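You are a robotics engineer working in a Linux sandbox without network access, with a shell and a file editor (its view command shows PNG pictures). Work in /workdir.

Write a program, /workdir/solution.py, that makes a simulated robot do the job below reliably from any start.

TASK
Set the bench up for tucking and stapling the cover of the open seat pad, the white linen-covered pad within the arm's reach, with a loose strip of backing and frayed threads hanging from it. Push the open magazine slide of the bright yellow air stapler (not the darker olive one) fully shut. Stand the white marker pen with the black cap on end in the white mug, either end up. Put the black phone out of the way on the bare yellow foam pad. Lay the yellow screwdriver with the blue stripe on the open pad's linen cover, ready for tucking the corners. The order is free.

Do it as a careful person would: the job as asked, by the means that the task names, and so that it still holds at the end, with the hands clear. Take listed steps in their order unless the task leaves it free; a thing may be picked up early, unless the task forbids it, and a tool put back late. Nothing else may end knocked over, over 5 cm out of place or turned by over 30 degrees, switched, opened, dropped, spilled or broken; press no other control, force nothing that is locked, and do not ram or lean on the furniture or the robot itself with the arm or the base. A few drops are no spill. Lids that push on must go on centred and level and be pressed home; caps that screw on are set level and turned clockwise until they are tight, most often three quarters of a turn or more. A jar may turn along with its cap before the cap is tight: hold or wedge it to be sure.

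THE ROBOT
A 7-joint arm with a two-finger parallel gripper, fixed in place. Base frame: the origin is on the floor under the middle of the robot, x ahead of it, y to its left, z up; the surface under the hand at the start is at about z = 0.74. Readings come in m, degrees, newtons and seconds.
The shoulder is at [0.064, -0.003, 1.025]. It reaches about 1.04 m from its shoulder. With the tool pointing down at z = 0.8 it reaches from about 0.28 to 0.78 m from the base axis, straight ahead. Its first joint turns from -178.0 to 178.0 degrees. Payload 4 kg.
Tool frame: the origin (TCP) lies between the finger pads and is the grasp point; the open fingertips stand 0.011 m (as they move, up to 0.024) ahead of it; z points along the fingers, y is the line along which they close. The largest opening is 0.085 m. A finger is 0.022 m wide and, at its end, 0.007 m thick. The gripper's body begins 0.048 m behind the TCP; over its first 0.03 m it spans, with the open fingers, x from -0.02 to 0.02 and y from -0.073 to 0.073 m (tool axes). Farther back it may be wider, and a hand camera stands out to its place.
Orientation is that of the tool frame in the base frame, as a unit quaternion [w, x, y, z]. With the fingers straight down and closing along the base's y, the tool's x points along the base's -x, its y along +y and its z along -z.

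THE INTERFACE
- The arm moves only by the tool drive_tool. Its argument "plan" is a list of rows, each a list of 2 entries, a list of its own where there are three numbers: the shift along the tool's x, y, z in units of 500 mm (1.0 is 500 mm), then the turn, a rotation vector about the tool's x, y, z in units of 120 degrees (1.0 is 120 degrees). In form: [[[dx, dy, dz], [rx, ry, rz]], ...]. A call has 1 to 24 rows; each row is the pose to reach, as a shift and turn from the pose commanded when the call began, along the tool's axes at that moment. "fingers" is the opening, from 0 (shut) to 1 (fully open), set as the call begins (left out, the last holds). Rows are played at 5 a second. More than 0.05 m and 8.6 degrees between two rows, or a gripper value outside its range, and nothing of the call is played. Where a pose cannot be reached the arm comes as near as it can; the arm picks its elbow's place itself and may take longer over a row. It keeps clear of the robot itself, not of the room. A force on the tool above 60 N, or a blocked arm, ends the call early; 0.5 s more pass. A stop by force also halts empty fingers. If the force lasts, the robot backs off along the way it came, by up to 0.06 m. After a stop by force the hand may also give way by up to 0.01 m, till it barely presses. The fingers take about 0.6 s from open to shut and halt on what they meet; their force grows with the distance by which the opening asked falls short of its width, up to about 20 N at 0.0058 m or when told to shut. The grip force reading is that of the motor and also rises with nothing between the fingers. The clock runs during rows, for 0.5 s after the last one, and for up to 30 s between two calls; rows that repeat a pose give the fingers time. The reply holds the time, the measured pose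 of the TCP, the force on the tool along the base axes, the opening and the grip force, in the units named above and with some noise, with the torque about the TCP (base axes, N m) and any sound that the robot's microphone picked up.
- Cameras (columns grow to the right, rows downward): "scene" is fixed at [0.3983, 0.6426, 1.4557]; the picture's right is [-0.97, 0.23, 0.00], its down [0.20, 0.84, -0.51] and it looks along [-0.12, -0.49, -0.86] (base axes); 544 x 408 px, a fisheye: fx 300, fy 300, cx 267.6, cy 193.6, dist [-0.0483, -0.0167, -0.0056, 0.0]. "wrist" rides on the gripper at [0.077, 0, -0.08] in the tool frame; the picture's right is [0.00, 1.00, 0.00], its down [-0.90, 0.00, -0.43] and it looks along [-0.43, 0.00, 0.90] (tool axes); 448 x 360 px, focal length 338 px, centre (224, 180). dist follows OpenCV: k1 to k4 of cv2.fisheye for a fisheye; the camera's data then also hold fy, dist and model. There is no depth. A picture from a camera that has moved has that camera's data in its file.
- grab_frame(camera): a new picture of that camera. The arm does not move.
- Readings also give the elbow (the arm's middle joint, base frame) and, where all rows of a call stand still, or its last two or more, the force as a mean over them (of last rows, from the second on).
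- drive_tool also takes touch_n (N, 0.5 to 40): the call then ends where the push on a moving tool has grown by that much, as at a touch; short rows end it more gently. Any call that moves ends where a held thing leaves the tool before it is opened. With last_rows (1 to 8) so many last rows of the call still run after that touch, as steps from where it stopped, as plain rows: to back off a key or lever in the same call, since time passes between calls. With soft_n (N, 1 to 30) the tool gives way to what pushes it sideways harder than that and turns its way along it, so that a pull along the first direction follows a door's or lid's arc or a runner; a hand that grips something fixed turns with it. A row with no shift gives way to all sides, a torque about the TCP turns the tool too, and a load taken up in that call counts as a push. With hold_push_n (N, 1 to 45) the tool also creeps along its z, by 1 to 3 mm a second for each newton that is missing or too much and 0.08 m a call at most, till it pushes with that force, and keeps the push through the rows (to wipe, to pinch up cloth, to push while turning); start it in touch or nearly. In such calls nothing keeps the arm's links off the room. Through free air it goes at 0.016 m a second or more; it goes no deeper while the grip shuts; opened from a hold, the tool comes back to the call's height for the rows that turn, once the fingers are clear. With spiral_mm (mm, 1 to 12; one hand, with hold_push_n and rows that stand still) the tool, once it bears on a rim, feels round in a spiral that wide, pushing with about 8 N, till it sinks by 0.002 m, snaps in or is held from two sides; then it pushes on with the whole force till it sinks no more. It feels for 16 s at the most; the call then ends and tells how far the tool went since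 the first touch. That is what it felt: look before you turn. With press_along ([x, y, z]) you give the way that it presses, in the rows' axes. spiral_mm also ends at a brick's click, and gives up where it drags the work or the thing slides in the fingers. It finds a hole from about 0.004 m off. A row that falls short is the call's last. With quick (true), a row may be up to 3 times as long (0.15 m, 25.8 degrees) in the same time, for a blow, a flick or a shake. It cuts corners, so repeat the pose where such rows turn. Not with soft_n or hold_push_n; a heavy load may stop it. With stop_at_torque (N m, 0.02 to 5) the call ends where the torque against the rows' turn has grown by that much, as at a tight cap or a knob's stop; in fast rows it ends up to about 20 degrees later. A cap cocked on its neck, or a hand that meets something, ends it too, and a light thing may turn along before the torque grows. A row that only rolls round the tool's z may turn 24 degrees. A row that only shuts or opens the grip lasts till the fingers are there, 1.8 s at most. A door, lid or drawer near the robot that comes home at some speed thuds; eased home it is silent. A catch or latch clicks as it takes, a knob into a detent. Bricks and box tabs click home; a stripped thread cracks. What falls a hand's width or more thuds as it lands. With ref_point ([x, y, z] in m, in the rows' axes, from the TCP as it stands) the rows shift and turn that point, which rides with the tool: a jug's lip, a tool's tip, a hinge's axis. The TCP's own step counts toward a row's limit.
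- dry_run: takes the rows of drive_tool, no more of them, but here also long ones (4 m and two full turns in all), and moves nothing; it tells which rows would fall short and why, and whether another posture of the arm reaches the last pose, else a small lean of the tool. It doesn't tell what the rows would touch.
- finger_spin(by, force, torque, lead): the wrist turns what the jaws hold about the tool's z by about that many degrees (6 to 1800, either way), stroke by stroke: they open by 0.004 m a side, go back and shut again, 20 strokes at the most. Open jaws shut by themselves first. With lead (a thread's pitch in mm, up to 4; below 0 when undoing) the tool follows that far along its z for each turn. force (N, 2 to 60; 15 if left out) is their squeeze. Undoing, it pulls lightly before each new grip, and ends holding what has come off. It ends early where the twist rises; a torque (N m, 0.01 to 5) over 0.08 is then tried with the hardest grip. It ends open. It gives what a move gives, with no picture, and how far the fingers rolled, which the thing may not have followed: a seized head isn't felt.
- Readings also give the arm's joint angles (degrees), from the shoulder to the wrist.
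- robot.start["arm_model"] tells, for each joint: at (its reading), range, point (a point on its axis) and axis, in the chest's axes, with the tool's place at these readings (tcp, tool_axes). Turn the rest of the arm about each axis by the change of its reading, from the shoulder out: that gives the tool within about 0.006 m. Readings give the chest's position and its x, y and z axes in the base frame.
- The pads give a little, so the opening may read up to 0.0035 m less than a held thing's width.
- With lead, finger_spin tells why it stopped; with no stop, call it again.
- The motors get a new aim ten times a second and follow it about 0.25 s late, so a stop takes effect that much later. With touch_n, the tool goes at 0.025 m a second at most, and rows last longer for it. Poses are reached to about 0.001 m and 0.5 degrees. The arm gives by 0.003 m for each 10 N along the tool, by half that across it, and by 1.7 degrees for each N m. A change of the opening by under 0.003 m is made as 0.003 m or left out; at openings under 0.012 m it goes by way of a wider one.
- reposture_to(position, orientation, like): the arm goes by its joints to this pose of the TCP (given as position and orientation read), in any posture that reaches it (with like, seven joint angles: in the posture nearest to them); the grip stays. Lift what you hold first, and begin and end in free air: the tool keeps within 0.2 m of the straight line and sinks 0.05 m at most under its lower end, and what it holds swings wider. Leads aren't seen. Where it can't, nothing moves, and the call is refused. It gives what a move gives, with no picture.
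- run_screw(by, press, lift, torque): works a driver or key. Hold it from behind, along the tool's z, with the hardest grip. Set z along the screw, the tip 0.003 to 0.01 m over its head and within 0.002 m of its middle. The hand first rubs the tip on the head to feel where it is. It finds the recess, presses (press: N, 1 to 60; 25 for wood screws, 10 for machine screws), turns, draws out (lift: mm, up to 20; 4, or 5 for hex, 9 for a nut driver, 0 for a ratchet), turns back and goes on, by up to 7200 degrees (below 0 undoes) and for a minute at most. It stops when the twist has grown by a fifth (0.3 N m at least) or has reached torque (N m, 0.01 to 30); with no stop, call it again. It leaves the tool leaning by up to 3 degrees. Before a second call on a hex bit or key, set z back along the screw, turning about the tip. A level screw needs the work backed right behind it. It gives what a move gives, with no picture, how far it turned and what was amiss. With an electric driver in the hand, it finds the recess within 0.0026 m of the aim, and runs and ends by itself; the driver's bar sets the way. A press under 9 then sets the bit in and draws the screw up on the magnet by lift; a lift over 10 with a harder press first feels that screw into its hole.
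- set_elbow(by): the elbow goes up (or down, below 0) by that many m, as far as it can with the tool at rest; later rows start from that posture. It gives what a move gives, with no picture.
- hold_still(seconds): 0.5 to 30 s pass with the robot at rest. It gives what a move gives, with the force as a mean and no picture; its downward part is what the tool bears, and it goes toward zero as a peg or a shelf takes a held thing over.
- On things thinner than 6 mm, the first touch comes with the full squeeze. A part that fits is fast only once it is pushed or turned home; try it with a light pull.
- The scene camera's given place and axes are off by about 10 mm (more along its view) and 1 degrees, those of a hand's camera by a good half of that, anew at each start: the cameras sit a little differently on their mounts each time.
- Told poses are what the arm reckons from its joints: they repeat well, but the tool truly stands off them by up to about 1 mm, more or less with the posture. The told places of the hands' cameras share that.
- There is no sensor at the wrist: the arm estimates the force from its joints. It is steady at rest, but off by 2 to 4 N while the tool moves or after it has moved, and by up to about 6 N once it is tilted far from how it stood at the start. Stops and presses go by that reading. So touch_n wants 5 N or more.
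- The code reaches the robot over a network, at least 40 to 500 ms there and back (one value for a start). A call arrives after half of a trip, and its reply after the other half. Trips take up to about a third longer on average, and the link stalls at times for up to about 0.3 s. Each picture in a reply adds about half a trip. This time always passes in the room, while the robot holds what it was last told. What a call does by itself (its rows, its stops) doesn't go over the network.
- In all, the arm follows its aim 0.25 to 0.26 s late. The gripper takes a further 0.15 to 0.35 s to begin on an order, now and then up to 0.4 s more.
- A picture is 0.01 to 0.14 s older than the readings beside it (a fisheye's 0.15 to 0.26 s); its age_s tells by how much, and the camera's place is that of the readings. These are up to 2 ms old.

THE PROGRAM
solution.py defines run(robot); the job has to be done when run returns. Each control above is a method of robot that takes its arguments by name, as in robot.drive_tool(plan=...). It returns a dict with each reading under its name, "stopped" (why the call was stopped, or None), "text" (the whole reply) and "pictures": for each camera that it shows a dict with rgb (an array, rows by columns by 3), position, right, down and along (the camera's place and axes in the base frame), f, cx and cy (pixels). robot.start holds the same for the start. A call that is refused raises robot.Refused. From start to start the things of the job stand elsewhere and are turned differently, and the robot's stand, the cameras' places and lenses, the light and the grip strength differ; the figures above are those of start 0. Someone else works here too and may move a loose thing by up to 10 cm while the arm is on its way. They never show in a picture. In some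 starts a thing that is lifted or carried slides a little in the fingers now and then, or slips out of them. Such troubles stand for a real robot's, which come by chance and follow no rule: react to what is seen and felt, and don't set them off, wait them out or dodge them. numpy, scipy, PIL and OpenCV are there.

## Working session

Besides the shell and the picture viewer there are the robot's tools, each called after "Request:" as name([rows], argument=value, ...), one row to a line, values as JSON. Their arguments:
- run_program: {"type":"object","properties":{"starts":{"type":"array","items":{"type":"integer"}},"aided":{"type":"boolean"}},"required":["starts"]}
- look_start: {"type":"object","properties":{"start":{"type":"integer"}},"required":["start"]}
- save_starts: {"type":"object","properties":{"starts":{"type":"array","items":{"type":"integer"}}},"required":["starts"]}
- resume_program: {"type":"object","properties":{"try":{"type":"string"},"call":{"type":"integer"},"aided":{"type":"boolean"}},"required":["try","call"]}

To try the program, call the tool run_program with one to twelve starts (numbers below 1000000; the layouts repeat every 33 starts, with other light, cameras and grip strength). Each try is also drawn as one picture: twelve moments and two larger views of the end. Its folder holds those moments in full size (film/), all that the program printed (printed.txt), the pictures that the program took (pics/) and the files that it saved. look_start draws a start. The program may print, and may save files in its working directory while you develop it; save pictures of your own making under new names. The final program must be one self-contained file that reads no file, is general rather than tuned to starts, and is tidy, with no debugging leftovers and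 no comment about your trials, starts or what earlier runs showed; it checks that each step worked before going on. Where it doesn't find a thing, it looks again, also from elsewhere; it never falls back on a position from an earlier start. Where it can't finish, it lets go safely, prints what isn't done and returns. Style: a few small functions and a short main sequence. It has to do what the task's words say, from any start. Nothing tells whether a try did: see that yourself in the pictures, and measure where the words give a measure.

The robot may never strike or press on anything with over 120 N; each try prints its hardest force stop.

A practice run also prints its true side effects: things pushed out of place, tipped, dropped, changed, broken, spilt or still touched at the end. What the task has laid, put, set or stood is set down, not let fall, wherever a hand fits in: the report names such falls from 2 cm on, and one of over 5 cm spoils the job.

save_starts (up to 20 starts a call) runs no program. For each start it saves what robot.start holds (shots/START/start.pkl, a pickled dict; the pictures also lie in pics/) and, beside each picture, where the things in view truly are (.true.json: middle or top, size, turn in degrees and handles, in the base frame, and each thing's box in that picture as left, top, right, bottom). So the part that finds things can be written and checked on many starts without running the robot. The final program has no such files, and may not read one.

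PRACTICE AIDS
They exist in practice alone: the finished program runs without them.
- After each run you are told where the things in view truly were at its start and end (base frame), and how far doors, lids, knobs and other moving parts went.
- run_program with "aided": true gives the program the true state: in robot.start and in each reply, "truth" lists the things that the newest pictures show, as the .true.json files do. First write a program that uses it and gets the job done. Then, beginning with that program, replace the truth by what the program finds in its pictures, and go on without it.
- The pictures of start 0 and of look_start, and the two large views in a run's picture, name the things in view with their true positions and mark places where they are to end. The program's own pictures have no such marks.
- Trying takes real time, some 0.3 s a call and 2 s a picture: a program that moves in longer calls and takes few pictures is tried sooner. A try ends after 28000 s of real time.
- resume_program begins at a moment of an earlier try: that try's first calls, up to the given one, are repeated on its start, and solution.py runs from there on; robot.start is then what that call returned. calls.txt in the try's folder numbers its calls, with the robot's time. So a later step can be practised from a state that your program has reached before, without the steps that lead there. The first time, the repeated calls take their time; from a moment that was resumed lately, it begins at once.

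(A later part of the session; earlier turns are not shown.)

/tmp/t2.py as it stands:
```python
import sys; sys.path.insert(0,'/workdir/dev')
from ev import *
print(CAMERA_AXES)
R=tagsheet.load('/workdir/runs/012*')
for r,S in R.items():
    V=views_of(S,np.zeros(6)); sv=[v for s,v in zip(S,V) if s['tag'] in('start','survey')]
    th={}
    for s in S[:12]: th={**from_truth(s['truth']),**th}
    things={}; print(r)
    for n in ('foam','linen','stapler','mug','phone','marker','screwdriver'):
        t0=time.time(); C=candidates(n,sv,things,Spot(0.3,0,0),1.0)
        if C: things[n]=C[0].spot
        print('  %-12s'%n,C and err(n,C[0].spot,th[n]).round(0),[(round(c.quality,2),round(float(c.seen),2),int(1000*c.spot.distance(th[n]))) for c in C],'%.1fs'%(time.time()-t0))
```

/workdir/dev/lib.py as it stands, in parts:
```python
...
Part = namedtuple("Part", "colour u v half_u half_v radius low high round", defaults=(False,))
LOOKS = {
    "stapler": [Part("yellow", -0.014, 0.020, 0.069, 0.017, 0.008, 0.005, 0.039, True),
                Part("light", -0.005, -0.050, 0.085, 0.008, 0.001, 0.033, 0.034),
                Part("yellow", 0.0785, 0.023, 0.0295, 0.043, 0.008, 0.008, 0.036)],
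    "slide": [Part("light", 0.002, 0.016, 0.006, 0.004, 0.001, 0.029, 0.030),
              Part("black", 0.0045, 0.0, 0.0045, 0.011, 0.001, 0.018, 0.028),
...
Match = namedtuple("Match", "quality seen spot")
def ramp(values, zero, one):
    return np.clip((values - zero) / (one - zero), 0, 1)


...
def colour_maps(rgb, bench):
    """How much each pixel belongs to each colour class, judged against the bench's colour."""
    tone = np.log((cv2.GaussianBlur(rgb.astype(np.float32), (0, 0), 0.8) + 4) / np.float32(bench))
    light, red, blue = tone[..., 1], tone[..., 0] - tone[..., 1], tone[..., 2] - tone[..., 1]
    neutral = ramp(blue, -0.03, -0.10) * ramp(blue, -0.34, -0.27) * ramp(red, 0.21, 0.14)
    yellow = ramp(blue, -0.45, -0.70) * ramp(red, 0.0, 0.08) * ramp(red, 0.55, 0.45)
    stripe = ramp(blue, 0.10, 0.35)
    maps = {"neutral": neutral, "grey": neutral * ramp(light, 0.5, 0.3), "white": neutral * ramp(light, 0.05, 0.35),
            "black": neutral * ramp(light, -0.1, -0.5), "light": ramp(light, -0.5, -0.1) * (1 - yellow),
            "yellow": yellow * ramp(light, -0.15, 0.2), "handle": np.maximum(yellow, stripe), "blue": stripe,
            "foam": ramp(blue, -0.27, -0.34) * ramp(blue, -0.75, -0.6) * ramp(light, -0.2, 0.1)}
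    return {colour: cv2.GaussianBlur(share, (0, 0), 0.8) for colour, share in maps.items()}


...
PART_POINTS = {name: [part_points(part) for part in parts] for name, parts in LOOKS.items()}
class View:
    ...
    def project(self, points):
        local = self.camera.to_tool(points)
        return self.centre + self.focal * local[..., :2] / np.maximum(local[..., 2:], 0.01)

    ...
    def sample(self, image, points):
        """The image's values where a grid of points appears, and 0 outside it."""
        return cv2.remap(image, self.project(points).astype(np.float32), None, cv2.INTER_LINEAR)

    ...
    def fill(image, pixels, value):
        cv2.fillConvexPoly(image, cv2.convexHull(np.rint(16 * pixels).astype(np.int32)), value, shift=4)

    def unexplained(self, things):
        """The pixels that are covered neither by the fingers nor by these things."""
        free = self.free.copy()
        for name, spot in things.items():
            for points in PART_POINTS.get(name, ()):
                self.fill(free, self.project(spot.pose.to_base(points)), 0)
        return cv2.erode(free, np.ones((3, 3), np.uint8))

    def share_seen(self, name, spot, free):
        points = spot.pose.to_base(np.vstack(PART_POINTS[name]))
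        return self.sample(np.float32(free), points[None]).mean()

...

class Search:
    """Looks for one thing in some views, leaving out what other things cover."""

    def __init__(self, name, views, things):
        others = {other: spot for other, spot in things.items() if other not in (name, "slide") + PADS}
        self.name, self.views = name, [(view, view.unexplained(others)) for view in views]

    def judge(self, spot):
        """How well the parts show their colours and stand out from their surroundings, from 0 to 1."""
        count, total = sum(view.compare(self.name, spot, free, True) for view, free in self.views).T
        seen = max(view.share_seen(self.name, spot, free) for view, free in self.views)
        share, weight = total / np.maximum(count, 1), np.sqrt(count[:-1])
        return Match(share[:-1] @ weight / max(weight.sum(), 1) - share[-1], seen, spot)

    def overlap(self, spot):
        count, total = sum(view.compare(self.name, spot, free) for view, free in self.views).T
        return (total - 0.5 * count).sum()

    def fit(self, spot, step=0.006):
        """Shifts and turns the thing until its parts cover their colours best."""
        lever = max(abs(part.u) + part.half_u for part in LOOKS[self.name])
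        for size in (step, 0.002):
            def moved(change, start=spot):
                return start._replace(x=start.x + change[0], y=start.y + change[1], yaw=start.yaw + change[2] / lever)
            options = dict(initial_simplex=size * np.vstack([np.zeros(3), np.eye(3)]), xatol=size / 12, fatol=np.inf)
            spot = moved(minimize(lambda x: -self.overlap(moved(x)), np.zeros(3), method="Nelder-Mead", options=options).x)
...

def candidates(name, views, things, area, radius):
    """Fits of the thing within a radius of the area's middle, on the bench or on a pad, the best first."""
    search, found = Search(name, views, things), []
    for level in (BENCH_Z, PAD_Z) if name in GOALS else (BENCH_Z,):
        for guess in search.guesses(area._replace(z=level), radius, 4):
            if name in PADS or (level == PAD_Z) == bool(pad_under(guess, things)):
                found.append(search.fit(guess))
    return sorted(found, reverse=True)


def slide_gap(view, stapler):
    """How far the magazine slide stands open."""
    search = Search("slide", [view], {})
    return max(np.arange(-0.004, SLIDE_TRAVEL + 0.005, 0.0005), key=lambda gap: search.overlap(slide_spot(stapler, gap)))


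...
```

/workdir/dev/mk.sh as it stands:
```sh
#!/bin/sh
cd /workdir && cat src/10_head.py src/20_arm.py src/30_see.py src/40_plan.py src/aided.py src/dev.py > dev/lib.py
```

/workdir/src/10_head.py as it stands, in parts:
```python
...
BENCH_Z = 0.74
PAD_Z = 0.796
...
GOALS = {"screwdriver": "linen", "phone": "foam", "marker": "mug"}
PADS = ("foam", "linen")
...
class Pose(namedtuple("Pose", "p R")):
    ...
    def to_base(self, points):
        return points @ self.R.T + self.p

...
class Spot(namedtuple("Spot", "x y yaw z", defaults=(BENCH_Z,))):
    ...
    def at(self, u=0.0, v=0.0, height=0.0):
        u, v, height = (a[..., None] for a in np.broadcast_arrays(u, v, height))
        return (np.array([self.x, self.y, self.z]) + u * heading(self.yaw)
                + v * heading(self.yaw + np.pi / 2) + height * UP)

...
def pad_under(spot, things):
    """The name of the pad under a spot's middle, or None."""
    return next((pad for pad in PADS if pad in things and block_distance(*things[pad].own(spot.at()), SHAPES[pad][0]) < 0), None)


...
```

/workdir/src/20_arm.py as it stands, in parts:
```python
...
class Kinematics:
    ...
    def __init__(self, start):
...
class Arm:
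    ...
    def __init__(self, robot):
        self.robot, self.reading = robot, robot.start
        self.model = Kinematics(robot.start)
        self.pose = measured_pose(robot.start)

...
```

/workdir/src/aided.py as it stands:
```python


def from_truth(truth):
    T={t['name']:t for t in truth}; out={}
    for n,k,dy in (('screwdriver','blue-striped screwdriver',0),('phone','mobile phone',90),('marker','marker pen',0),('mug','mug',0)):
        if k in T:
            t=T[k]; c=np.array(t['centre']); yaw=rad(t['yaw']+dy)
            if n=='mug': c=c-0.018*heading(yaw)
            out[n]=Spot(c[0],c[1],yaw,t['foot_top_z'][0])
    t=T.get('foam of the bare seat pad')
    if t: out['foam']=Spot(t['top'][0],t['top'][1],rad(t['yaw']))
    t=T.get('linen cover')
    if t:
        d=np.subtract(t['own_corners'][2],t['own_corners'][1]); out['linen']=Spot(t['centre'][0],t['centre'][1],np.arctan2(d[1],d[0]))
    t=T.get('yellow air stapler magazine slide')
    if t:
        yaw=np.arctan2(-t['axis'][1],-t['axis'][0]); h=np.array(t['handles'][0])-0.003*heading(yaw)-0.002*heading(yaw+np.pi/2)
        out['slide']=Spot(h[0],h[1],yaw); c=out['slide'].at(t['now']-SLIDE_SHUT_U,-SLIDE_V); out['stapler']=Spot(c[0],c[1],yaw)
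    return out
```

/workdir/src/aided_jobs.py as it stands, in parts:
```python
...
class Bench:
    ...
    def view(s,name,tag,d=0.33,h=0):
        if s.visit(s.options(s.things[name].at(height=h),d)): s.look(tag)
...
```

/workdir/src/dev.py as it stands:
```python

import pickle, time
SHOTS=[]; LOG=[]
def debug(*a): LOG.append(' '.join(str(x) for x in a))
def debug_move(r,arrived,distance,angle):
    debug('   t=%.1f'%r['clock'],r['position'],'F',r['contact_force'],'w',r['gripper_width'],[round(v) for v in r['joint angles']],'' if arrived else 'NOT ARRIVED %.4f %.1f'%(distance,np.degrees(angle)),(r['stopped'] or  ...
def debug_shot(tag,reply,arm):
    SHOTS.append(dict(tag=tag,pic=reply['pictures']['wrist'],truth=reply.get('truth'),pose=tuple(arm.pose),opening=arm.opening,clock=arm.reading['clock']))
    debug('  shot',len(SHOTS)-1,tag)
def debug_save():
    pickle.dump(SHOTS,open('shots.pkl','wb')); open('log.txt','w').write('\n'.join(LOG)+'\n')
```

```bash
cd /workdir && cat > dev/ed.py <<'E'
def sub(f,a,b,cnt=1):
    s=open(f).read(); assert a in s,(f,a); open(f,'w').write(s.replace(a,b,cnt))
def between(f,a,b,new):
    s=open(f).read(); i=s.index(a); j=s.index(b,i) if b else len(s); open(f,'w').write(s[:i]+new+s[j:])
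H,A,S,P,J=('/workdir/src/'+n+'.py' for n in ('10_head','20_arm','30_see','40_plan','50_jobs'))
E
python - <<'E'
import sys; sys.path.insert(0,'/workdir/dev')
from ed import *
between(S,'    maps = {"neutral"','    return {colour: cv2','''    maps = {"bench": ramp(blue, -0.10, -0.04) * (1 - stripe), "neutral": neutral,
            "white": neutral * ramp(light, 0.05, 0.35), "light": neutral * ramp(light, -0.5, -0.1),
            "grey": neutral * ramp(light, 0.5, 0.3), "black": neutral * ramp(light, -0.1, -0.5),
            "yellow": yellow * ramp(light, -0.15, 0.2), "handle": np.maximum(yellow, stripe), "blue": stripe,
            "foam": ramp(blue, -0.27, -0.34) * ramp(blue, -0.75, -0.6) * ramp(light, -0.2, 0.1)}
''')
between(S,'    def share_seen(','class Search','''    def shares_seen(self, name, spot, free):
        """How much of each part lies in the free part of the picture."""
        free = np.float32(free)
        return np.array([self.sample(free, spot.pose.to_base(points)[None]).mean() for points in PART_POINTS[name]])

    def compare(self, name, spot, free, ring_colours=()):
        """For each part, and each colour sought in a ring round them: the pixels seen and their colour's sum."""
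        pose, parts = spot.pose, LOOKS[name]
        outlines = [self.project(pose.to_base(points)) for points in PART_POINTS[name]]
        wanted = [(index + 1, part.colour) for index, part in enumerate(parts)] + [(255, c) for c in ring_colours]
        result, pixels = np.zeros((len(wanted), 2)), np.vstack(outlines)
        reach = np.clip(0.006 * self.focal / np.linalg.norm(pose.p - self.camera.p), 3, 12) + 2
        low = np.maximum(pixels.min(axis=0) - reach, 0).astype(int)
        high = np.minimum(pixels.max(axis=0) + reach, free.shape[::-1]).astype(int)
        if (high <= low).any():
            return result
        window = np.s_[low[1]:high[1], low[0]:high[0]]
        labels = np.zeros(free[window].shape, np.uint8)
        for index, outline in enumerate(outlines):
            self.fill(labels, outline - low, index + 1)
        if ring_colours:
            distance = cv2.distanceTransform(np.uint8(labels == 0), cv2.DIST_L2, 3)
            labels[(distance > 2) & (distance < reach)] = 255
        for row, (label, colour) in zip(result, wanted):
            mask = free[window] & (labels == label)
            row[:] = cv2.countNonZero(mask) * np.array([1, cv2.mean(self.maps[colour][window], mask)[0]])
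        return result


''')
between(S,'    def __init__(self, name, views, things)','    def overlap(','''    def __init__(self, name, views, things):
        others = {other: spot for other, spot in things.items() if other not in (name, "slide") + PADS}
        self.name, self.things = name, things
        self.views = [(view, view.unexplained(others)) for view in views]

    def narrowed(self, spot):
        """The same search in the one view that shows the spot best."""
        def merit(view, free):
            return view.shares_seen(self.name, spot, free).mean() - np.linalg.norm(view.camera.p - spot.at()) / 2
        return Search(self.name, [max(self.views, key=lambda pair: merit(*pair))[0]], self.things)

    def judge(self, spot):
        """How well the parts show their colours and stand out from the ground, and how much of them is seen."""
        own = LOOKS[self.name][0].colour
        ground = LOOKS[pad_under(spot, self.things) or "foam"][0].colour if spot.z > BENCH_Z + 0.04 else "bench"
        count, total = sum(view.compare(self.name, spot, free, (own, ground)) for view, free in self.views).T
        seen = np.max([view.shares_seen(self.name, spot, free) for view, free in self.views], axis=0)
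        shares, weights = total / np.maximum(count, 1), np.sqrt(count[:-2]) + 1e-6
        inside = np.exp(np.average(np.log(0.1 + 0.9 * shares[:-2]), weights=weights))
        return Match(inside * (1 - shares[-2]) * (0.4 + 0.6 * shares[-1]), min(seen[0], seen.mean()), spot)

''')
between(S,'def candidates(','def slide_gap','''def candidates(name, views, things, area, radius):
    """Fits of the thing within a radius of the area's middle, on the bench or on a pad, the best first."""
    search = Search(name, views, things)
    guesses = search.guesses(area._replace(z=BENCH_Z), radius, 6)
    if name in PADS:
        return sorted((search.fit(guess) for guess in guesses), reverse=True)
    guesses = [guess for guess in guesses if not pad_under(guess, things)]
    for pad in PADS:
        if name in GOALS and pad in things and things[pad].distance(area) < radius + 0.3:
            guesses += [guess for guess in search.guesses(things[pad]._replace(z=PAD_Z), 0.3, 2) if pad_under(guess, things)]
    return sorted((search.narrowed(guess).fit(guess) for guess in guesses), reverse=True)


''')
sub(S,'''                Part("yellow", 0.0785''','''                Part("black", 0.087, -0.062, 0.008, 0.018, 0.001, 0.018, 0.030),
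                Part("yellow", 0.0785''')
E
dev/mk.sh; sed -i 's/for c in C\]/for c in C if c.seen>0.35][:3]/; s/if C: things/C=[c for c in C if c.seen>0.35]\n        if C: things/' /tmp/t2.py; python /tmp/t2.py 2>&1 | sed 's/np.float64//g; s/[()]//g'
```

```text
[[ 0.   -0.9  -0.43]
 [ 1.    0.    0.  ]
 [ 0.   -0.43  0.9 ]]
012_start10
  foam         [-13.   5.   1.] [0.63, 0.71, 13] 0.1s
  linen        [10.  3.  1.] [0.67, 0.69, 10] 0.1s
  stapler      [-0. -7. -1.] [0.48, 1.0, 7, 0.1, 0.5, 439] 2.4s
  mug          [ 8.  4. -1.] [0.78, 0.98, 9] 2.4s
  phone        [ 7. 10. -1.] [0.67, 0.75, 11, 0.65, 0.73, 789, 0.23, 0.75, 526] 0.6s
  marker       [-9. -3.  1.] [0.61, 1.0, 9, 0.31, 0.48, 473] 2.4s
  screwdriver  [6. 5. 0.] [0.77, 1.0, 7] 3.1s
012_start11
  foam         [ 1.  2. -0.] [0.63, 0.5, 2] 0.1s
  linen        [13.  3. -1.] [0.67, 0.5, 13] 0.1s
  stapler      [ 3. -0. -3.] [0.45, 1.0, 2, 0.3, 1.0, 907] 2.3s
  mug          [-0.  5.  1.] [0.77, 1.0, 4, 0.76, 1.0, 4, 0.28, 0.83, 154] 2.4s
  phone        [-6.  0. -2.] [0.93, 0.75, 6, 0.34, 1.0, 1120, 0.34, 1.0, 758] 0.6s
  marker       [ 2. -4. -1.] [0.6, 1.0, 4, 0.44, 1.0, 36, 0.22, 0.5, 698] 2.3s
  screwdriver  [2. 4. 0.] [0.69, 0.97, 4, 0.44, 0.89, 163] 2.9s
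012_start12
  foam         [-3.  7.  0.] [0.68, 0.53, 7] 0.2s
  linen        [11.  3. -1.] [0.62, 1.0, 11] 0.1s
  stapler      [ 8.  0. -0.] [0.6, 1.0, 8, 0.4, 0.97, 916, 0.24, 1.0, 116] 2.2s
  mug          [ 5. -3. -1.] [0.89, 1.0, 6, 0.18, 0.92, 204, 0.14, 1.0, 167] 2.4s
  phone        [-5.  3.  3.] [0.84, 0.75, 5, 0.37, 1.0, 708, 0.36, 1.0, 617] 0.6s
  marker       [ 3.  8. -2.] [0.72, 1.0, 8, 0.44, 1.0, 34] 2.3s
  screwdriver  [-4. -0.  1.] [0.74, 1.0, 4, 0.4, 1.0, 164, 0.23, 0.73, 750] 2.8s
012_start13
  foam         [ 1.  3. -1.] [0.61, 0.54, 3] 0.1s
  linen        [-2. -2.  1.] [0.36, 1.0, 2] 0.2s
  stapler      [ 8. -8. -0.] [0.59, 1.0, 10, 0.36, 0.91, 907] 2.2s
  mug          [ 8. -5.  1.] [0.9, 1.0, 9, 0.29, 1.0, 184] 2.3s
  phone        [ 3. -1. -0.] [0.89, 1.0, 2, 0.54, 0.99, 784, 0.39, 0.76, 696] 0.6s
  marker       [-4.  6. -1.] [0.64, 1.0, 7, 0.28, 0.5, 430, 0.15, 1.0, 702] 2.4s
  screwdriver  [-9. -1.  0.] [0.64, 0.88, 9, 0.34, 1.0, 166, 0.24, 0.5, 759] 3.1s
012_start14
  foam         [-7.  3. -0.] [0.55, 0.51, 7] 0.2s
  linen        [-23.   4.  -0.] [0.35, 0.75, 23] 0.2s
  stapler      [ 1.  4. -1.] [0.55, 1.0, 4, 0.23, 1.0, 110, 0.23, 0.99, 53] 2.3s
  mug          [ 2.  2. -2.] [0.84, 1.0, 3, 0.17, 1.0, 588] 2.3s
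  phone        [-1.  0. -0.] [0.94, 1.0, 1, 0.49, 1.0, 770, 0.44, 1.0, 791] 0.6s
  marker       [-1. -2. -1.] [0.81, 1.0, 2, 0.15, 1.0, 350] 2.4s
  screwdriver  [ 2. -3. -0.] [0.63, 1.0, 3, 0.26, 1.0, 1492, 0.22, 1.0, 1501] 3.0s
012_start3
  foam         [ 0. -1.  0.] [0.6, 0.46, 0] 0.2s
  linen        [16. -4. -1.] [0.66, 0.88, 16] 0.1s
  stapler      [-1. -7.  0.] [0.55, 1.0, 7, 0.11, 0.5, 547, 0.1, 0.5, 502] 2.2s
  mug          [-2. -5.  0.] [0.86, 1.0, 5, 0.06, 1.0, 1002, 0.0, 0.94, 746] 2.5s
  phone        [-9. -1.  1.] [0.85, 1.0, 8, 0.19, 0.75, 614, 0.07, 0.75, 424] 0.6s
  marker       [-6. -5. -1.] [0.66, 1.0, 7, 0.16, 1.0, 517, 0.16, 0.97, 496] 2.4s
  screwdriver  [] [] 3.0s
012_start4
  foam         [-4. -5. -0.] [0.63, 0.5, 6] 0.2s
  linen        [-15.  -2.   1.] [0.42, 0.98, 15] 0.2s
  stapler      [-5.  2. -0.] [0.55, 1.0, 5, 0.38, 0.97, 902, 0.19, 0.94, 53] 2.2s
  mug          [-5. -7.  3.] [0.85, 1.0, 8] 2.2s
  phone        [-5. -0.  1.] [0.9, 1.0, 4, 0.37, 1.0, 784, 0.35, 1.0, 719] 0.5s
  marker       [-6. -1. -2.] [0.68, 1.0, 6, 0.18, 1.0, 724, 0.17, 1.0, 730] 2.3s
  screwdriver  [-3. -7.  0.] [0.69, 0.97, 7, 0.38, 0.91, 161, 0.23, 0.68, 839] 3.0s
012_start6
  foam         [-2. -2. -1.] [0.64, 0.5, 2] 0.2s
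  linen        [-5. -2. -1.] [0.49, 0.75, 5] 0.2s
  stapler      [-2. -5.  0.] [0.59, 1.0, 5, 0.42, 1.0, 902] 2.2s
  mug          [-2. -3. -1.] [0.88, 1.0, 3, 0.16, 1.0, 310] 2.3s
  phone        [-5.  4.  1.] [0.89, 1.0, 6, 0.36, 1.0, 704, 0.35, 1.0, 632] 0.5s
  marker       [3. 2. 1.] [0.65, 1.0, 3, 0.22, 0.4, 397, 0.18, 1.0, 752] 2.3s
  screwdriver  [-6. -4.  1.] [0.68, 1.0, 7, 0.22, 1.0, 750, 0.2, 1.0, 882] 3.0s
012_start7
  foam         [-4.  0.  0.] [0.64, 0.65, 4] 0.1s
  linen        [ 6.  6. -1.] [0.81, 0.5, 8] 0.1s
  stapler      [ 1. -2. -0.] [0.48, 1.0, 1] 2.1s
  mug          [-4. -6.  0.] [0.92, 1.0, 6, 0.83, 0.83, 4, 0.33, 0.62, 501] 2.5s
  phone        [5. 1. 1.] [0.89, 1.0, 5, 0.39, 0.5, 369, 0.37, 0.75, 700] 0.6s
  marker       [ 2. -2. -1.] [0.74, 1.0, 2, 0.3, 0.45, 418, 0.24, 1.0, 1312] 2.5s
  screwdriver  [-0. -3.  1.] [0.73, 1.0, 3, 0.41, 1.0, 154] 2.9s
012_start8
  foam         [-1. -1. -0.] [0.71, 0.65, 0] 0.1s
  linen        [ 7. -3. -1.] [0.59, 0.75, 7] 0.2s
  stapler      [-2. -2. -1.] [0.59, 1.0, 2, 0.31, 0.51, 905] 2.3s
  mug          [-3.  2. -3.] [0.81, 0.79, 3, 0.0, 1.0, 1027] 2.3s
  phone        [-3. -1.  0.] [0.92, 1.0, 2, 0.35, 0.75, 1103, 0.26, 0.5, 383] 0.6s
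  marker       [-3.  4. -0.] [0.7, 1.0, 4, 0.44, 1.0, 40, 0.15, 1.0, 1334] 2.4s
  screwdriver  [ 1.  3. -1.] [0.67, 1.0, 3, 0.45, 0.42, 729, 0.43, 0.49, 743] 3.2s
```

```bash
cd /workdir && ls -la . src dev && cat src/10_head.py
```

```text
.:
total 68
drwxr-xr-x  9 agent agent  4096 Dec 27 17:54 .
drwxr-xr-x 22 root  root   4096 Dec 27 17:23 ..
drwxr-xr-x  2 agent agent  4096 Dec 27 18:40 dev
drwxr-xr-x  2 agent agent  4096 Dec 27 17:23 pics
drwxr-xr-x 30 agent agent  4096 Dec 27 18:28 runs
drwxr-xr-x 35 agent agent  4096 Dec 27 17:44 shots
-rw-r--r--  1 agent agent 29215 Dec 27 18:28 solution.py
drwxr-xr-x  2 agent agent  4096 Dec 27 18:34 src
drwxr-xr-x  3 agent agent  4096 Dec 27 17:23 start0
drwxr-xr-x  2 agent agent  4096 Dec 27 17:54 viz

dev:
total 116
drwxr-xr-x 2 agent agent  4096 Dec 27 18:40 .
drwxr-xr-x 9 agent agent  4096 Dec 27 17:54 ..
-rw-r--r-- 1 agent agent  3595 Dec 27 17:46 base.py
-rw-r--r-- 1 agent agent  1160 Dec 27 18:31 calibtest.py
-rw-r--r-- 1 agent agent  1479 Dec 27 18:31 calibtest2.py
-rw-r--r-- 1 agent agent   825 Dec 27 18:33 cm.py
-rw-r--r-- 1 agent agent  2214 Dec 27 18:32 colours.py
-rw-r--r-- 1 agent agent   326 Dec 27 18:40 ed.py
-rw-r--r-- 1 agent agent  1223 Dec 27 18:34 ev.py
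-rw-r--r-- 1 agent agent  1070 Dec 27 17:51 handviz.py
-rw-r--r-- 1 agent agent 44906 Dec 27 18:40 lib.py
-rwxr-xr-x 1 agent agent   124 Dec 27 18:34 mk.sh
-rw-r--r-- 1 agent agent   581 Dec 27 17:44 mont.py
-rw-r--r-- 1 agent agent   437 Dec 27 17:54 planall.py
-rw-r--r-- 1 agent agent   580 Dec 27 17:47 sheet.py
-rw-r--r-- 1 agent agent   668 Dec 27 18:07 shots.py
-rw-r--r-- 1 agent agent   890 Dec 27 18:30 tagsheet.py
-rw-r--r-- 1 agent agent   204 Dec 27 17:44 truth.py
-rw-r--r-- 1 agent agent  2881 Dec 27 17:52 vis.py

src:
total 76
drwxr-xr-x 2 agent agent  4096 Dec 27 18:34 .
drwxr-xr-x 9 agent agent  4096 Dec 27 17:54 ..
-rw-r--r-- 1 agent agent  8388 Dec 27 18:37 10_head.py
-rw-r--r-- 1 agent agent  9532 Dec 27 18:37 20_arm.py
-rw-r--r-- 1 agent agent 15100 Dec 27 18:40 30_see.py
-rw-r--r-- 1 agent agent 10164 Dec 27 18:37 40_plan.py
-rw-r--r-- 1 agent agent  1003 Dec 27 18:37 aided.py
-rw-r--r-- 1 agent agent  4931 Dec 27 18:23 aided_jobs.py
-rw-r--r-- 1 agent agent   719 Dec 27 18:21 dev.py
"""Sets the upholstery bench up: shuts the stapler's magazine, lays the screwdriver on the
linen pad, puts the phone on the foam pad and stands the marker in the mug.

Lengths are in metres and angles in radians, in the robot's base frame.
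"""
import itertools
from collections import namedtuple

import cv2
import numpy as np
from scipy import ndimage
from scipy.optimize import least_squares, minimize
from scipy.spatial.transform import Rotation

BENCH_Z = 0.74
PAD_Z = 0.796
TRAVEL_Z = 0.96
FULL_OPENING = 0.085
STAND_OFF = 0.11
UP = np.array([0.0, 0.0, 1.0])
rad = np.radians

GOALS = {"screwdriver": "linen", "phone": "foam", "marker": "mug"}
PADS = ("foam", "linen")

# Outlines in each thing's own frame (u along it, v to its left), as rounded blocks:
# (u, v, half length, half width, corner radius, height).
SHAPES = {
    "stapler": [(0.076, 0.030, 0.033, 0.051, 0.008, 0.044), (-0.014, 0.020, 0.070, 0.020, 0.010, 0.042),
                (0.003, -0.053, 0.098, 0.013, 0.002, 0.034), (0.087, -0.050, 0.014, 0.033, 0.002, 0.036),
                (-0.067, -0.020, 0.013, 0.025, 0.002, 0.034), (-0.160, 0.018, 0.080, 0.013, 0.010, 0.036)],
    "slide": [(0.045, -0.008, 0.045, 0.004, 0.001, 0.032), (0.002, 0.004, 0.008, 0.016, 0.001, 0.032)],
    "screwdriver": [(-0.070, 0.0, 0.062, 0.015, 0.008, 0.030), (0.062, 0.0, 0.070, 0.004, 0.002, 0.019)],
    "phone": [(0.0, 0.0, 0.076, 0.040, 0.012, 0.010)],
    "marker": [(0.0, 0.0, 0.0675, 0.009, 0.003, 0.018)],
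    "mug": [(0.0, 0.0, 0.039, 0.039, 0.039, 0.095), (0.055, 0.0, 0.022, 0.008, 0.006, 0.088)],
    "standing marker": [(0.0, 0.0, 0.05, 0.05, 0.05, 0.142)],
    "foam": [(0.0, 0.0, 0.226, 0.226, 0.050, 0.056)],
    "linen": [(0.0, 0.0, 0.226, 0.226, 0.040, 0.058)],
}
MUG_HEIGHT, MUG_FLOOR = 0.095, 0.007
MARKER_HALF = 0.0675
SLIDE_SHUT_U, SLIDE_V, SLIDE_HEIGHT, SLIDE_TRAVEL = -0.102, -0.054, 0.022, 0.11

# How each loose thing is gripped: its width there, the opening for the approach, the
# fingertips' height over the bench, and the places along it that may be taken.
Grip = namedtuple("Grip", "width opening tip_height places")
GRIPS = {
    "screwdriver": Grip(0.030, 0.048, 0.004, (-0.052, -0.066, -0.082, -0.098)),
    "phone": Grip(0.080, FULL_OPENING, 0.001, (0.0, -0.008, 0.008)),
    "marker": Grip(0.018, 0.038, 0.0015, (-0.043, 0.043)),
}


# ---------------------------------------------------------------- geometry

def turn(axis, angle):
    return cv2.Rodrigues(np.asarray(axis, float) * angle)[0]


def rotvec(matrix):
    return Rotation.from_matrix(matrix).as_rotvec()


def heading(angle):
    return np.array([np.cos(angle), np.sin(angle), 0.0])


def wrap(angle):
    return (angle + np.pi) % (2 * np.pi) - np.pi


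def tool_axes(azimuth, tilt=0.0, lean=0.0):
    """Fingers down, tilted towards the azimuth, with the camera on that side; lean tips them sideways."""
    return turn(UP, azimuth) @ turn((1, 0, 0), lean) @ turn((0, 1, 0), -tilt) @ np.diag([1.0, -1.0, -1.0])


class Pose(namedtuple("Pose", "p R")):
    """Place and axes of the tool."""

    def shifted(self, by):
        return Pose(self.p + by, self.R)

    def backed(self, distance):
        return self.shifted(-distance * self.R[:, 2])

    def to_base(self, points):
        return points @ self.R.T + self.p

    def to_tool(self, points):
        return (points - self.p) @ self.R

    def gap(self, other):
        return np.linalg.norm(other.p - self.p), np.linalg.norm(rotvec(self.R.T @ other.R))

    def steps_to(self, other, step, twist=rad(7)):
        distance, angle = self.gap(other)
        count = max(1, int(np.ceil(max(distance / step, angle / twist))))
        spin = rotvec(self.R.T @ other.R)
        return [Pose(self.p + (other.p - self.p) * k, self.R @ turn(spin, k))
                for k in np.arange(1, count + 1) / count]


class Spot(namedtuple("Spot", "x y yaw z", defaults=(BENCH_Z,))):
    """Where a thing lies: its middle, its heading and the height of its underside."""

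    @property
    def pose(self):
        return Pose(np.array([self.x, self.y, self.z]), turn(UP, self.yaw))

    def at(self, u=0.0, v=0.0, height=0.0):
        u, v, height = (a[..., None] for a in np.broadcast_arrays(u, v, height))
        return (np.array([self.x, self.y, self.z]) + u * heading(self.yaw)
                + v * heading(self.yaw + np.pi / 2) + height * UP)

    def own(self, points):
        offset = points - self.at()
        return offset @ heading(self.yaw), offset @ heading(self.yaw + np.pi / 2)

    def distance(self, other):
        return np.hypot(self.x - other.x, self.y - other.y)


def block_distance(u, v, block):
    """Signed distance from a rounded block's outline, seen from above."""
    bu, bv, half_u, half_v, radius = block[:5]
    du, dv = np.abs(u - bu) - half_u + radius, np.abs(v - bv) - half_v + radius
    return np.hypot(np.maximum(du, 0), np.maximum(dv, 0)) + np.minimum(np.maximum(du, dv), 0) - radius


def clearance(points, things, skip=()):
    """Least distance from the points to the things on the bench; negative inside them."""
    least = 1.0
    for name, spot in things.items():
        if name not in skip:
            u, v = spot.own(points)
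            for block in SHAPES[name]:
                side, above = block_distance(u, v, block), points[:, 2] - spot.z - block[5]
                outside = np.hypot(np.maximum(side, 0), np.maximum(above, 0))
                least = min(least, (outside + np.minimum(np.maximum(side, above), 0)).min())
    return least


def skyline(points, things, margin):
    """The height of the highest thing within a margin of each point, seen from above."""
    top = np.full(len(points), BENCH_Z)
    for name, spot in things.items():
        u, v = spot.own(points)
        for block in SHAPES[name]:
            top = np.where(block_distance(u, v, block) < margin, np.maximum(top, spot.z + block[5]), top)
    return top


def pad_under(spot, things):
    """The name of the pad under a spot's middle, or None."""
    return next((pad for pad in PADS if pad in things and block_distance(*things[pad].own(spot.at()), SHAPES[pad][0]) < 0), None)


def slide_spot(stapler, gap):
    """Where the end of the magazine slide is when it stands open by the gap."""
    return Spot(*stapler.at(SLIDE_SHUT_U - gap, SLIDE_V)[:2], stapler.yaw)


def box_points(low, high, step):
    grid = np.meshgrid(*(np.linspace(a, b, int(np.ceil((b - a) / step)) + 1) for a, b in zip(low, high)))
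    return np.stack(grid, -1).reshape(-1, 3)


def thing_points(name, spot):
    """Points that fill a thing's underside and top."""
    local = np.vstack([box_points((u - a, v - b, 0), (u + a, v + b, h), 0.03) for u, v, a, b, _, h in SHAPES[name]])
    return spot.at(*local.T)


def fingertip(opening):
    """How far the fingertips stand ahead of the TCP; they move on an arc."""
    return np.sqrt(0.0568 ** 2 - (opening / 2 - 0.0054) ** 2) - 0.032


def finger_boxes(opening, margin=0.0):
    """Points that fill the tip, the middle and the knuckle of each finger."""
    half, tip = opening / 2, fingertip(opening)
    boxes = [((-0.011, half, tip - 0.018), (0.011, half + 0.007, tip), 0.008),
             ((-0.011, half, tip - 0.038), (0.011, half + 0.013, tip - 0.022), 0.012),
             ((-0.019, half, -0.078), (0.019, half + 0.030, tip - 0.044), 0.015)]
    return [box_points(np.subtract(low, margin), np.add(high, margin), step) * (1, side, 1)
            for low, high, step in boxes for side in (1, -1)]


def finger_points(opening):
    return np.vstack(finger_boxes(opening))


def body_points():
    ring = np.array([heading(a) for a in np.linspace(0, 2 * np.pi, 12, endpoint=False)])
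    barrel = [ring * (0.038 if z > -0.22 else 0.048) + z * UP for z in np.arange(-0.078, -0.36, -0.025)]
    return np.vstack(barrel + [box_points((-0.02, -0.04, -0.078), (0.02, 0.04, -0.048), 0.02),
                               box_points((-0.058, -0.018, -0.11), (-0.035, 0.018, -0.068), 0.02),
                               box_points((0.058, -0.015, -0.105), (0.098, 0.015, -0.068), 0.02),
                               box_points((0.04, -0.047, -0.16), (0.078, 0.047, -0.118), 0.025)])


BODY = body_points()
CAMERA_PLACE, CAMERA_TILT = np.array([0.077, 0.0, -0.08]), rad(25.5)
CAMERA_AXES = turn((0, 1, 0), -CAMERA_TILT) @ turn(UP, np.pi / 2)


def hand_points(opening):
    return np.vstack([finger_points(opening), BODY])
```

```bash
cd /workdir && cat src/20_arm.py
```

```text
# ---------------------------------------------------------------- the arm

def measured_pose(reading):
    w, x, y, z = reading["orientation"]
    return Pose(np.array(reading["position"], float), Rotation.from_quat([x, y, z, w]).as_matrix())


class Kinematics:
    """The arm's model, for choosing poses and postures before moving."""

    def __init__(self, start):
        model, chest = start["arm_model"], np.array(start["chest axes"])
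        self.rest, self.rest_pose = rad(model["at"]), measured_pose(start)
        self.low, self.high = (rad(model["range"]) + rad([5, -5])).T
        self.points = np.array(model["point"]) @ chest + start["chest position"]
        self.axes = np.array(model["axis"]) @ chest
        self.axes /= np.linalg.norm(self.axes, axis=1, keepdims=True)
        self.shoulder = np.array([*self.points[0, :2], self.points[1, 2]])
        chain = [self.points[1], self.points[3], self.points[5], self.rest_pose.p]
        self.upper, self.fore, self.hand = np.linalg.norm(np.diff(chain, axis=0), axis=1)

    def forward(self, joints):
        R, shift, points, axes = np.eye(3), np.zeros(3), [], []
        for point, axis, angle in zip(self.points, self.axes, joints - self.rest):
            points.append(R @ point + shift)
            axes.append(R @ axis)
            step = turn(axis, angle)
            shift, R = shift + R @ (point - step @ point), R @ step
        return Pose(R @ self.rest_pose.p + shift, R @ self.rest_pose.R), np.array(points), np.array(axes)

    def stretch(self, p, R):
        """Distance from the shoulder to the wrist, as a share of the straight arm."""
        return np.linalg.norm(p - self.hand * R[:, 2] - self.shoulder, axis=-1) / (self.upper + self.fore)

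    def strain(self, p, R):
        """0 at a comfortable reach, 1 at the limit."""
        stretch = self.stretch(p, R)
        return np.maximum(np.maximum(stretch - 0.92, 0) / 0.068, np.maximum(0.48 - stretch, 0) / 0.11)

    def lifted(self, pose, joints, height=TRAVEL_Z):
        """The pose and posture with the arm swung up at the shoulder until the hand is above a height."""
        start, hand = self.forward(joints)[0], hand_points(FULL_OPENING)
        for swing in rad(np.arange(0, 60, 1.0)):
            posture = joints - swing * np.eye(7)[1]
            now = self.forward(posture)[0]
            raised = Pose(pose.p + now.p - start.p, now.R @ start.R.T @ pose.R)
            if raised.to_base(hand)[:, 2].min() > height:
                break
        return raised, posture

    def solve(self, pose, joints):
        for _ in range(30):
            now, points, axes = self.forward(joints)
            error = np.r_[pose.p - now.p, 0.3 * rotvec(pose.R @ now.R.T)]
            if np.linalg.norm(error) < 1e-3:
                return joints
            jacobian = np.r_[np.cross(axes, now.p - points).T, 0.3 * axes.T]
            step = jacobian.T @ np.linalg.solve(jacobian @ jacobian.T + 1e-4 * np.eye(6), error)
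            joints = np.clip(joints + step * min(1, 0.3 / np.abs(step).max()), self.low, self.high)
        return None

    def postures(self, pose):
        """Elbow-up postures that reach the pose, the least twisted first."""
        if self.strain(*pose) > 1:
            return []
        wrist = pose.backed(self.hand).p - self.shoulder
        a, b, c = self.upper, self.fore, np.linalg.norm(wrist)
        pitch = np.arccos(wrist[2] / c) - np.arccos((a * a + c * c - b * b) / (2 * a * c))
        bend = np.arccos((c * c - a * a - b * b) / (2 * a * b))
        joints = np.array([np.arctan2(wrist[1], wrist[0]), pitch, 0, bend, 0, 0, 0])
        straight, _, axes = self.forward(joints)
        frame = np.c_[np.cross(axes[5], axes[4]), axes[5], axes[4]]
        first, middle, last = Rotation.from_matrix(frame.T @ pose.R @ straight.R.T @ frame).as_euler("ZYZ")
        last *= np.sign(axes[4] @ axes[6])
        seeds = [(first, middle, last), (wrap(first + np.pi), -middle, wrap(last + np.pi))]
        found = [self.solve(pose, np.clip(np.r_[joints[:4], seed], self.low, self.high)) for seed in seeds]
        return sorted((q for q in found if q is not None and abs(q[2]) < rad(45)), key=self.twist)

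    @staticmethod
    def twist(joints):
        return np.sum((joints[[2, 4, 6]] / rad([90, 150, 170])) ** 2)

    def follow(self, joints, poses):
        """The posture after moving through the poses, or None where a joint would run out."""
        for pose in poses:
            before = joints
            joints = self.solve(pose, joints) if self.strain(*pose) <= 1 else None
            if joints is None or abs(joints[2]) > rad(70) or np.abs(joints - before).max() > rad(60):
                return None
        return joints


class Trouble(Exception):
    """A step did not go as planned; the job is taken up again from a new look."""


class Arm:
    """Motions of the arm and gripper, keeping track of the commanded pose."""

    def __init__(self, robot):
        self.robot, self.reading = robot, robot.start
        self.model = Kinematics(robot.start)
        self.pose = measured_pose(robot.start)

    @property
    def opening(self):
        return self.reading["gripper_width"]

    @property
    def joints(self):
        return rad(self.reading["joint angles"])

    def rows(self, poses):
        return [[(self.pose.to_tool(p) / 0.5).tolist(), (rotvec(self.pose.R.T @ R) / rad(120)).tolist()]
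                for p, R in poses]

    def note(self, reading, aim):
        """Takes in a reply and tells whether the tool got to its aim."""
        self.reading = reading
        distance, angle = aim.gap(measured_pose(reading))
        arrived = not reading["stopped"] and distance < 0.005 and angle < rad(2.5)
        self.pose = aim if arrived else measured_pose(reading)
        debug_move(reading, arrived, distance, angle)  # DEV
        return arrived

    def drive(self, poses, **options):
        for first in range(0, len(poses), 20):
            part = poses[first:first + 20]
            if not self.note(self.robot.drive_tool(plan=self.rows(part), **options), part[-1]):
                return False
        return True

    def line(self, pose, step=0.03, **options):
        return self.drive(self.pose.steps_to(pose, step), **options)

    def go(self, pose, step=0.03):
        if not self.line(pose, step):
            raise Trouble("the arm was stopped on its way")

    def can_follow(self, poses):
        stride = int(np.ceil(len(poses) / 23))
        reply = self.robot.dry_run(plan=self.rows(poses[::-stride][::-1]))
        debug("dry", reply["text"][:200])  # DEV
        return not reply.get("would fall short")

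    def set_opening(self, opening):
        self.drive([self.pose] * 5, fingers=float(np.clip(opening / FULL_OPENING, 0, 1)))

    def reposture(self, pose, joints, splits=3):
        """Goes to a pose by the joints; a way that the robot refuses is tried in halves, then straight."""
        x, y, z, w = Rotation.from_matrix(pose.R).as_quat().tolist()
        try:
            reply = self.robot.reposture_to(position=pose.p.tolist(), orientation=[w, x, y, z],
                                            like=np.degrees(joints).tolist())
        except self.robot.Refused as refusal:
            debug("REFUSED", splits, pose.p.round(3), np.degrees(joints).round(), refusal)  # DEV
            if np.abs(joints - self.joints).max() < rad(50) and self.can_follow(self.pose.steps_to(pose, 0.03)):
                return self.go(pose)
            if not splits:
                raise Trouble(f"no way to a pose ({refusal})")
            halfway = (self.joints + joints) / 2
            self.reposture(*self.model.lifted(self.model.forward(halfway)[0], halfway), splits - 1)
            return self.reposture(pose, joints, splits - 1)
        if not self.note(reply, pose) and self.pose.gap(pose)[0] > 0.02:
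            raise Trouble("the arm was stopped on its way")

    def rise(self, height=TRAVEL_Z):
        above = self.model.lifted(self.pose, self.joints, height)[0]
        if above.gap(self.pose)[0] > 0.015:
            self.line(above)

    def travel(self, pose, joints, height=TRAVEL_Z):
        """Takes the hand to a pose by way of travelling height."""
        if self.pose.gap(pose)[0] > 0.02 or np.abs(joints - self.joints).max() > rad(40):
            self.rise(height)
            self.reposture(*self.model.lifted(pose, joints, height))
        if self.pose.gap(pose)[0] > 0.001 or self.pose.gap(pose)[1] > rad(0.5):
            self.go(pose)

    def visit(self, poses):
        """Takes the hand to the first of the poses that it can get to."""
        for pose in poses:
            for joints in self.model.postures(pose)[:1]:
                try:
                    self.travel(pose, joints)
                    return True
                except Trouble:
                    debug("VISIT FAILED")  # DEV
                    continue
        return False

    def lower_until_touch(self, depth):
        """Lowers the tool until it meets something; a touch counts once it is felt twice at one height."""
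        bottom, felt = self.pose.shifted(-depth * UP), None
        for _ in range(5):
            if self.line(bottom, 0.004, touch_n=6):
                return False
            height = self.pose.p[2]
            if felt is not None and abs(height - felt) < 0.002:
                return True
            felt = height
            self.line(Pose(np.r_[bottom.p[:2], height + 0.006], bottom.R), 0.004)
        return not self.line(bottom, 0.004, touch_n=8)
```

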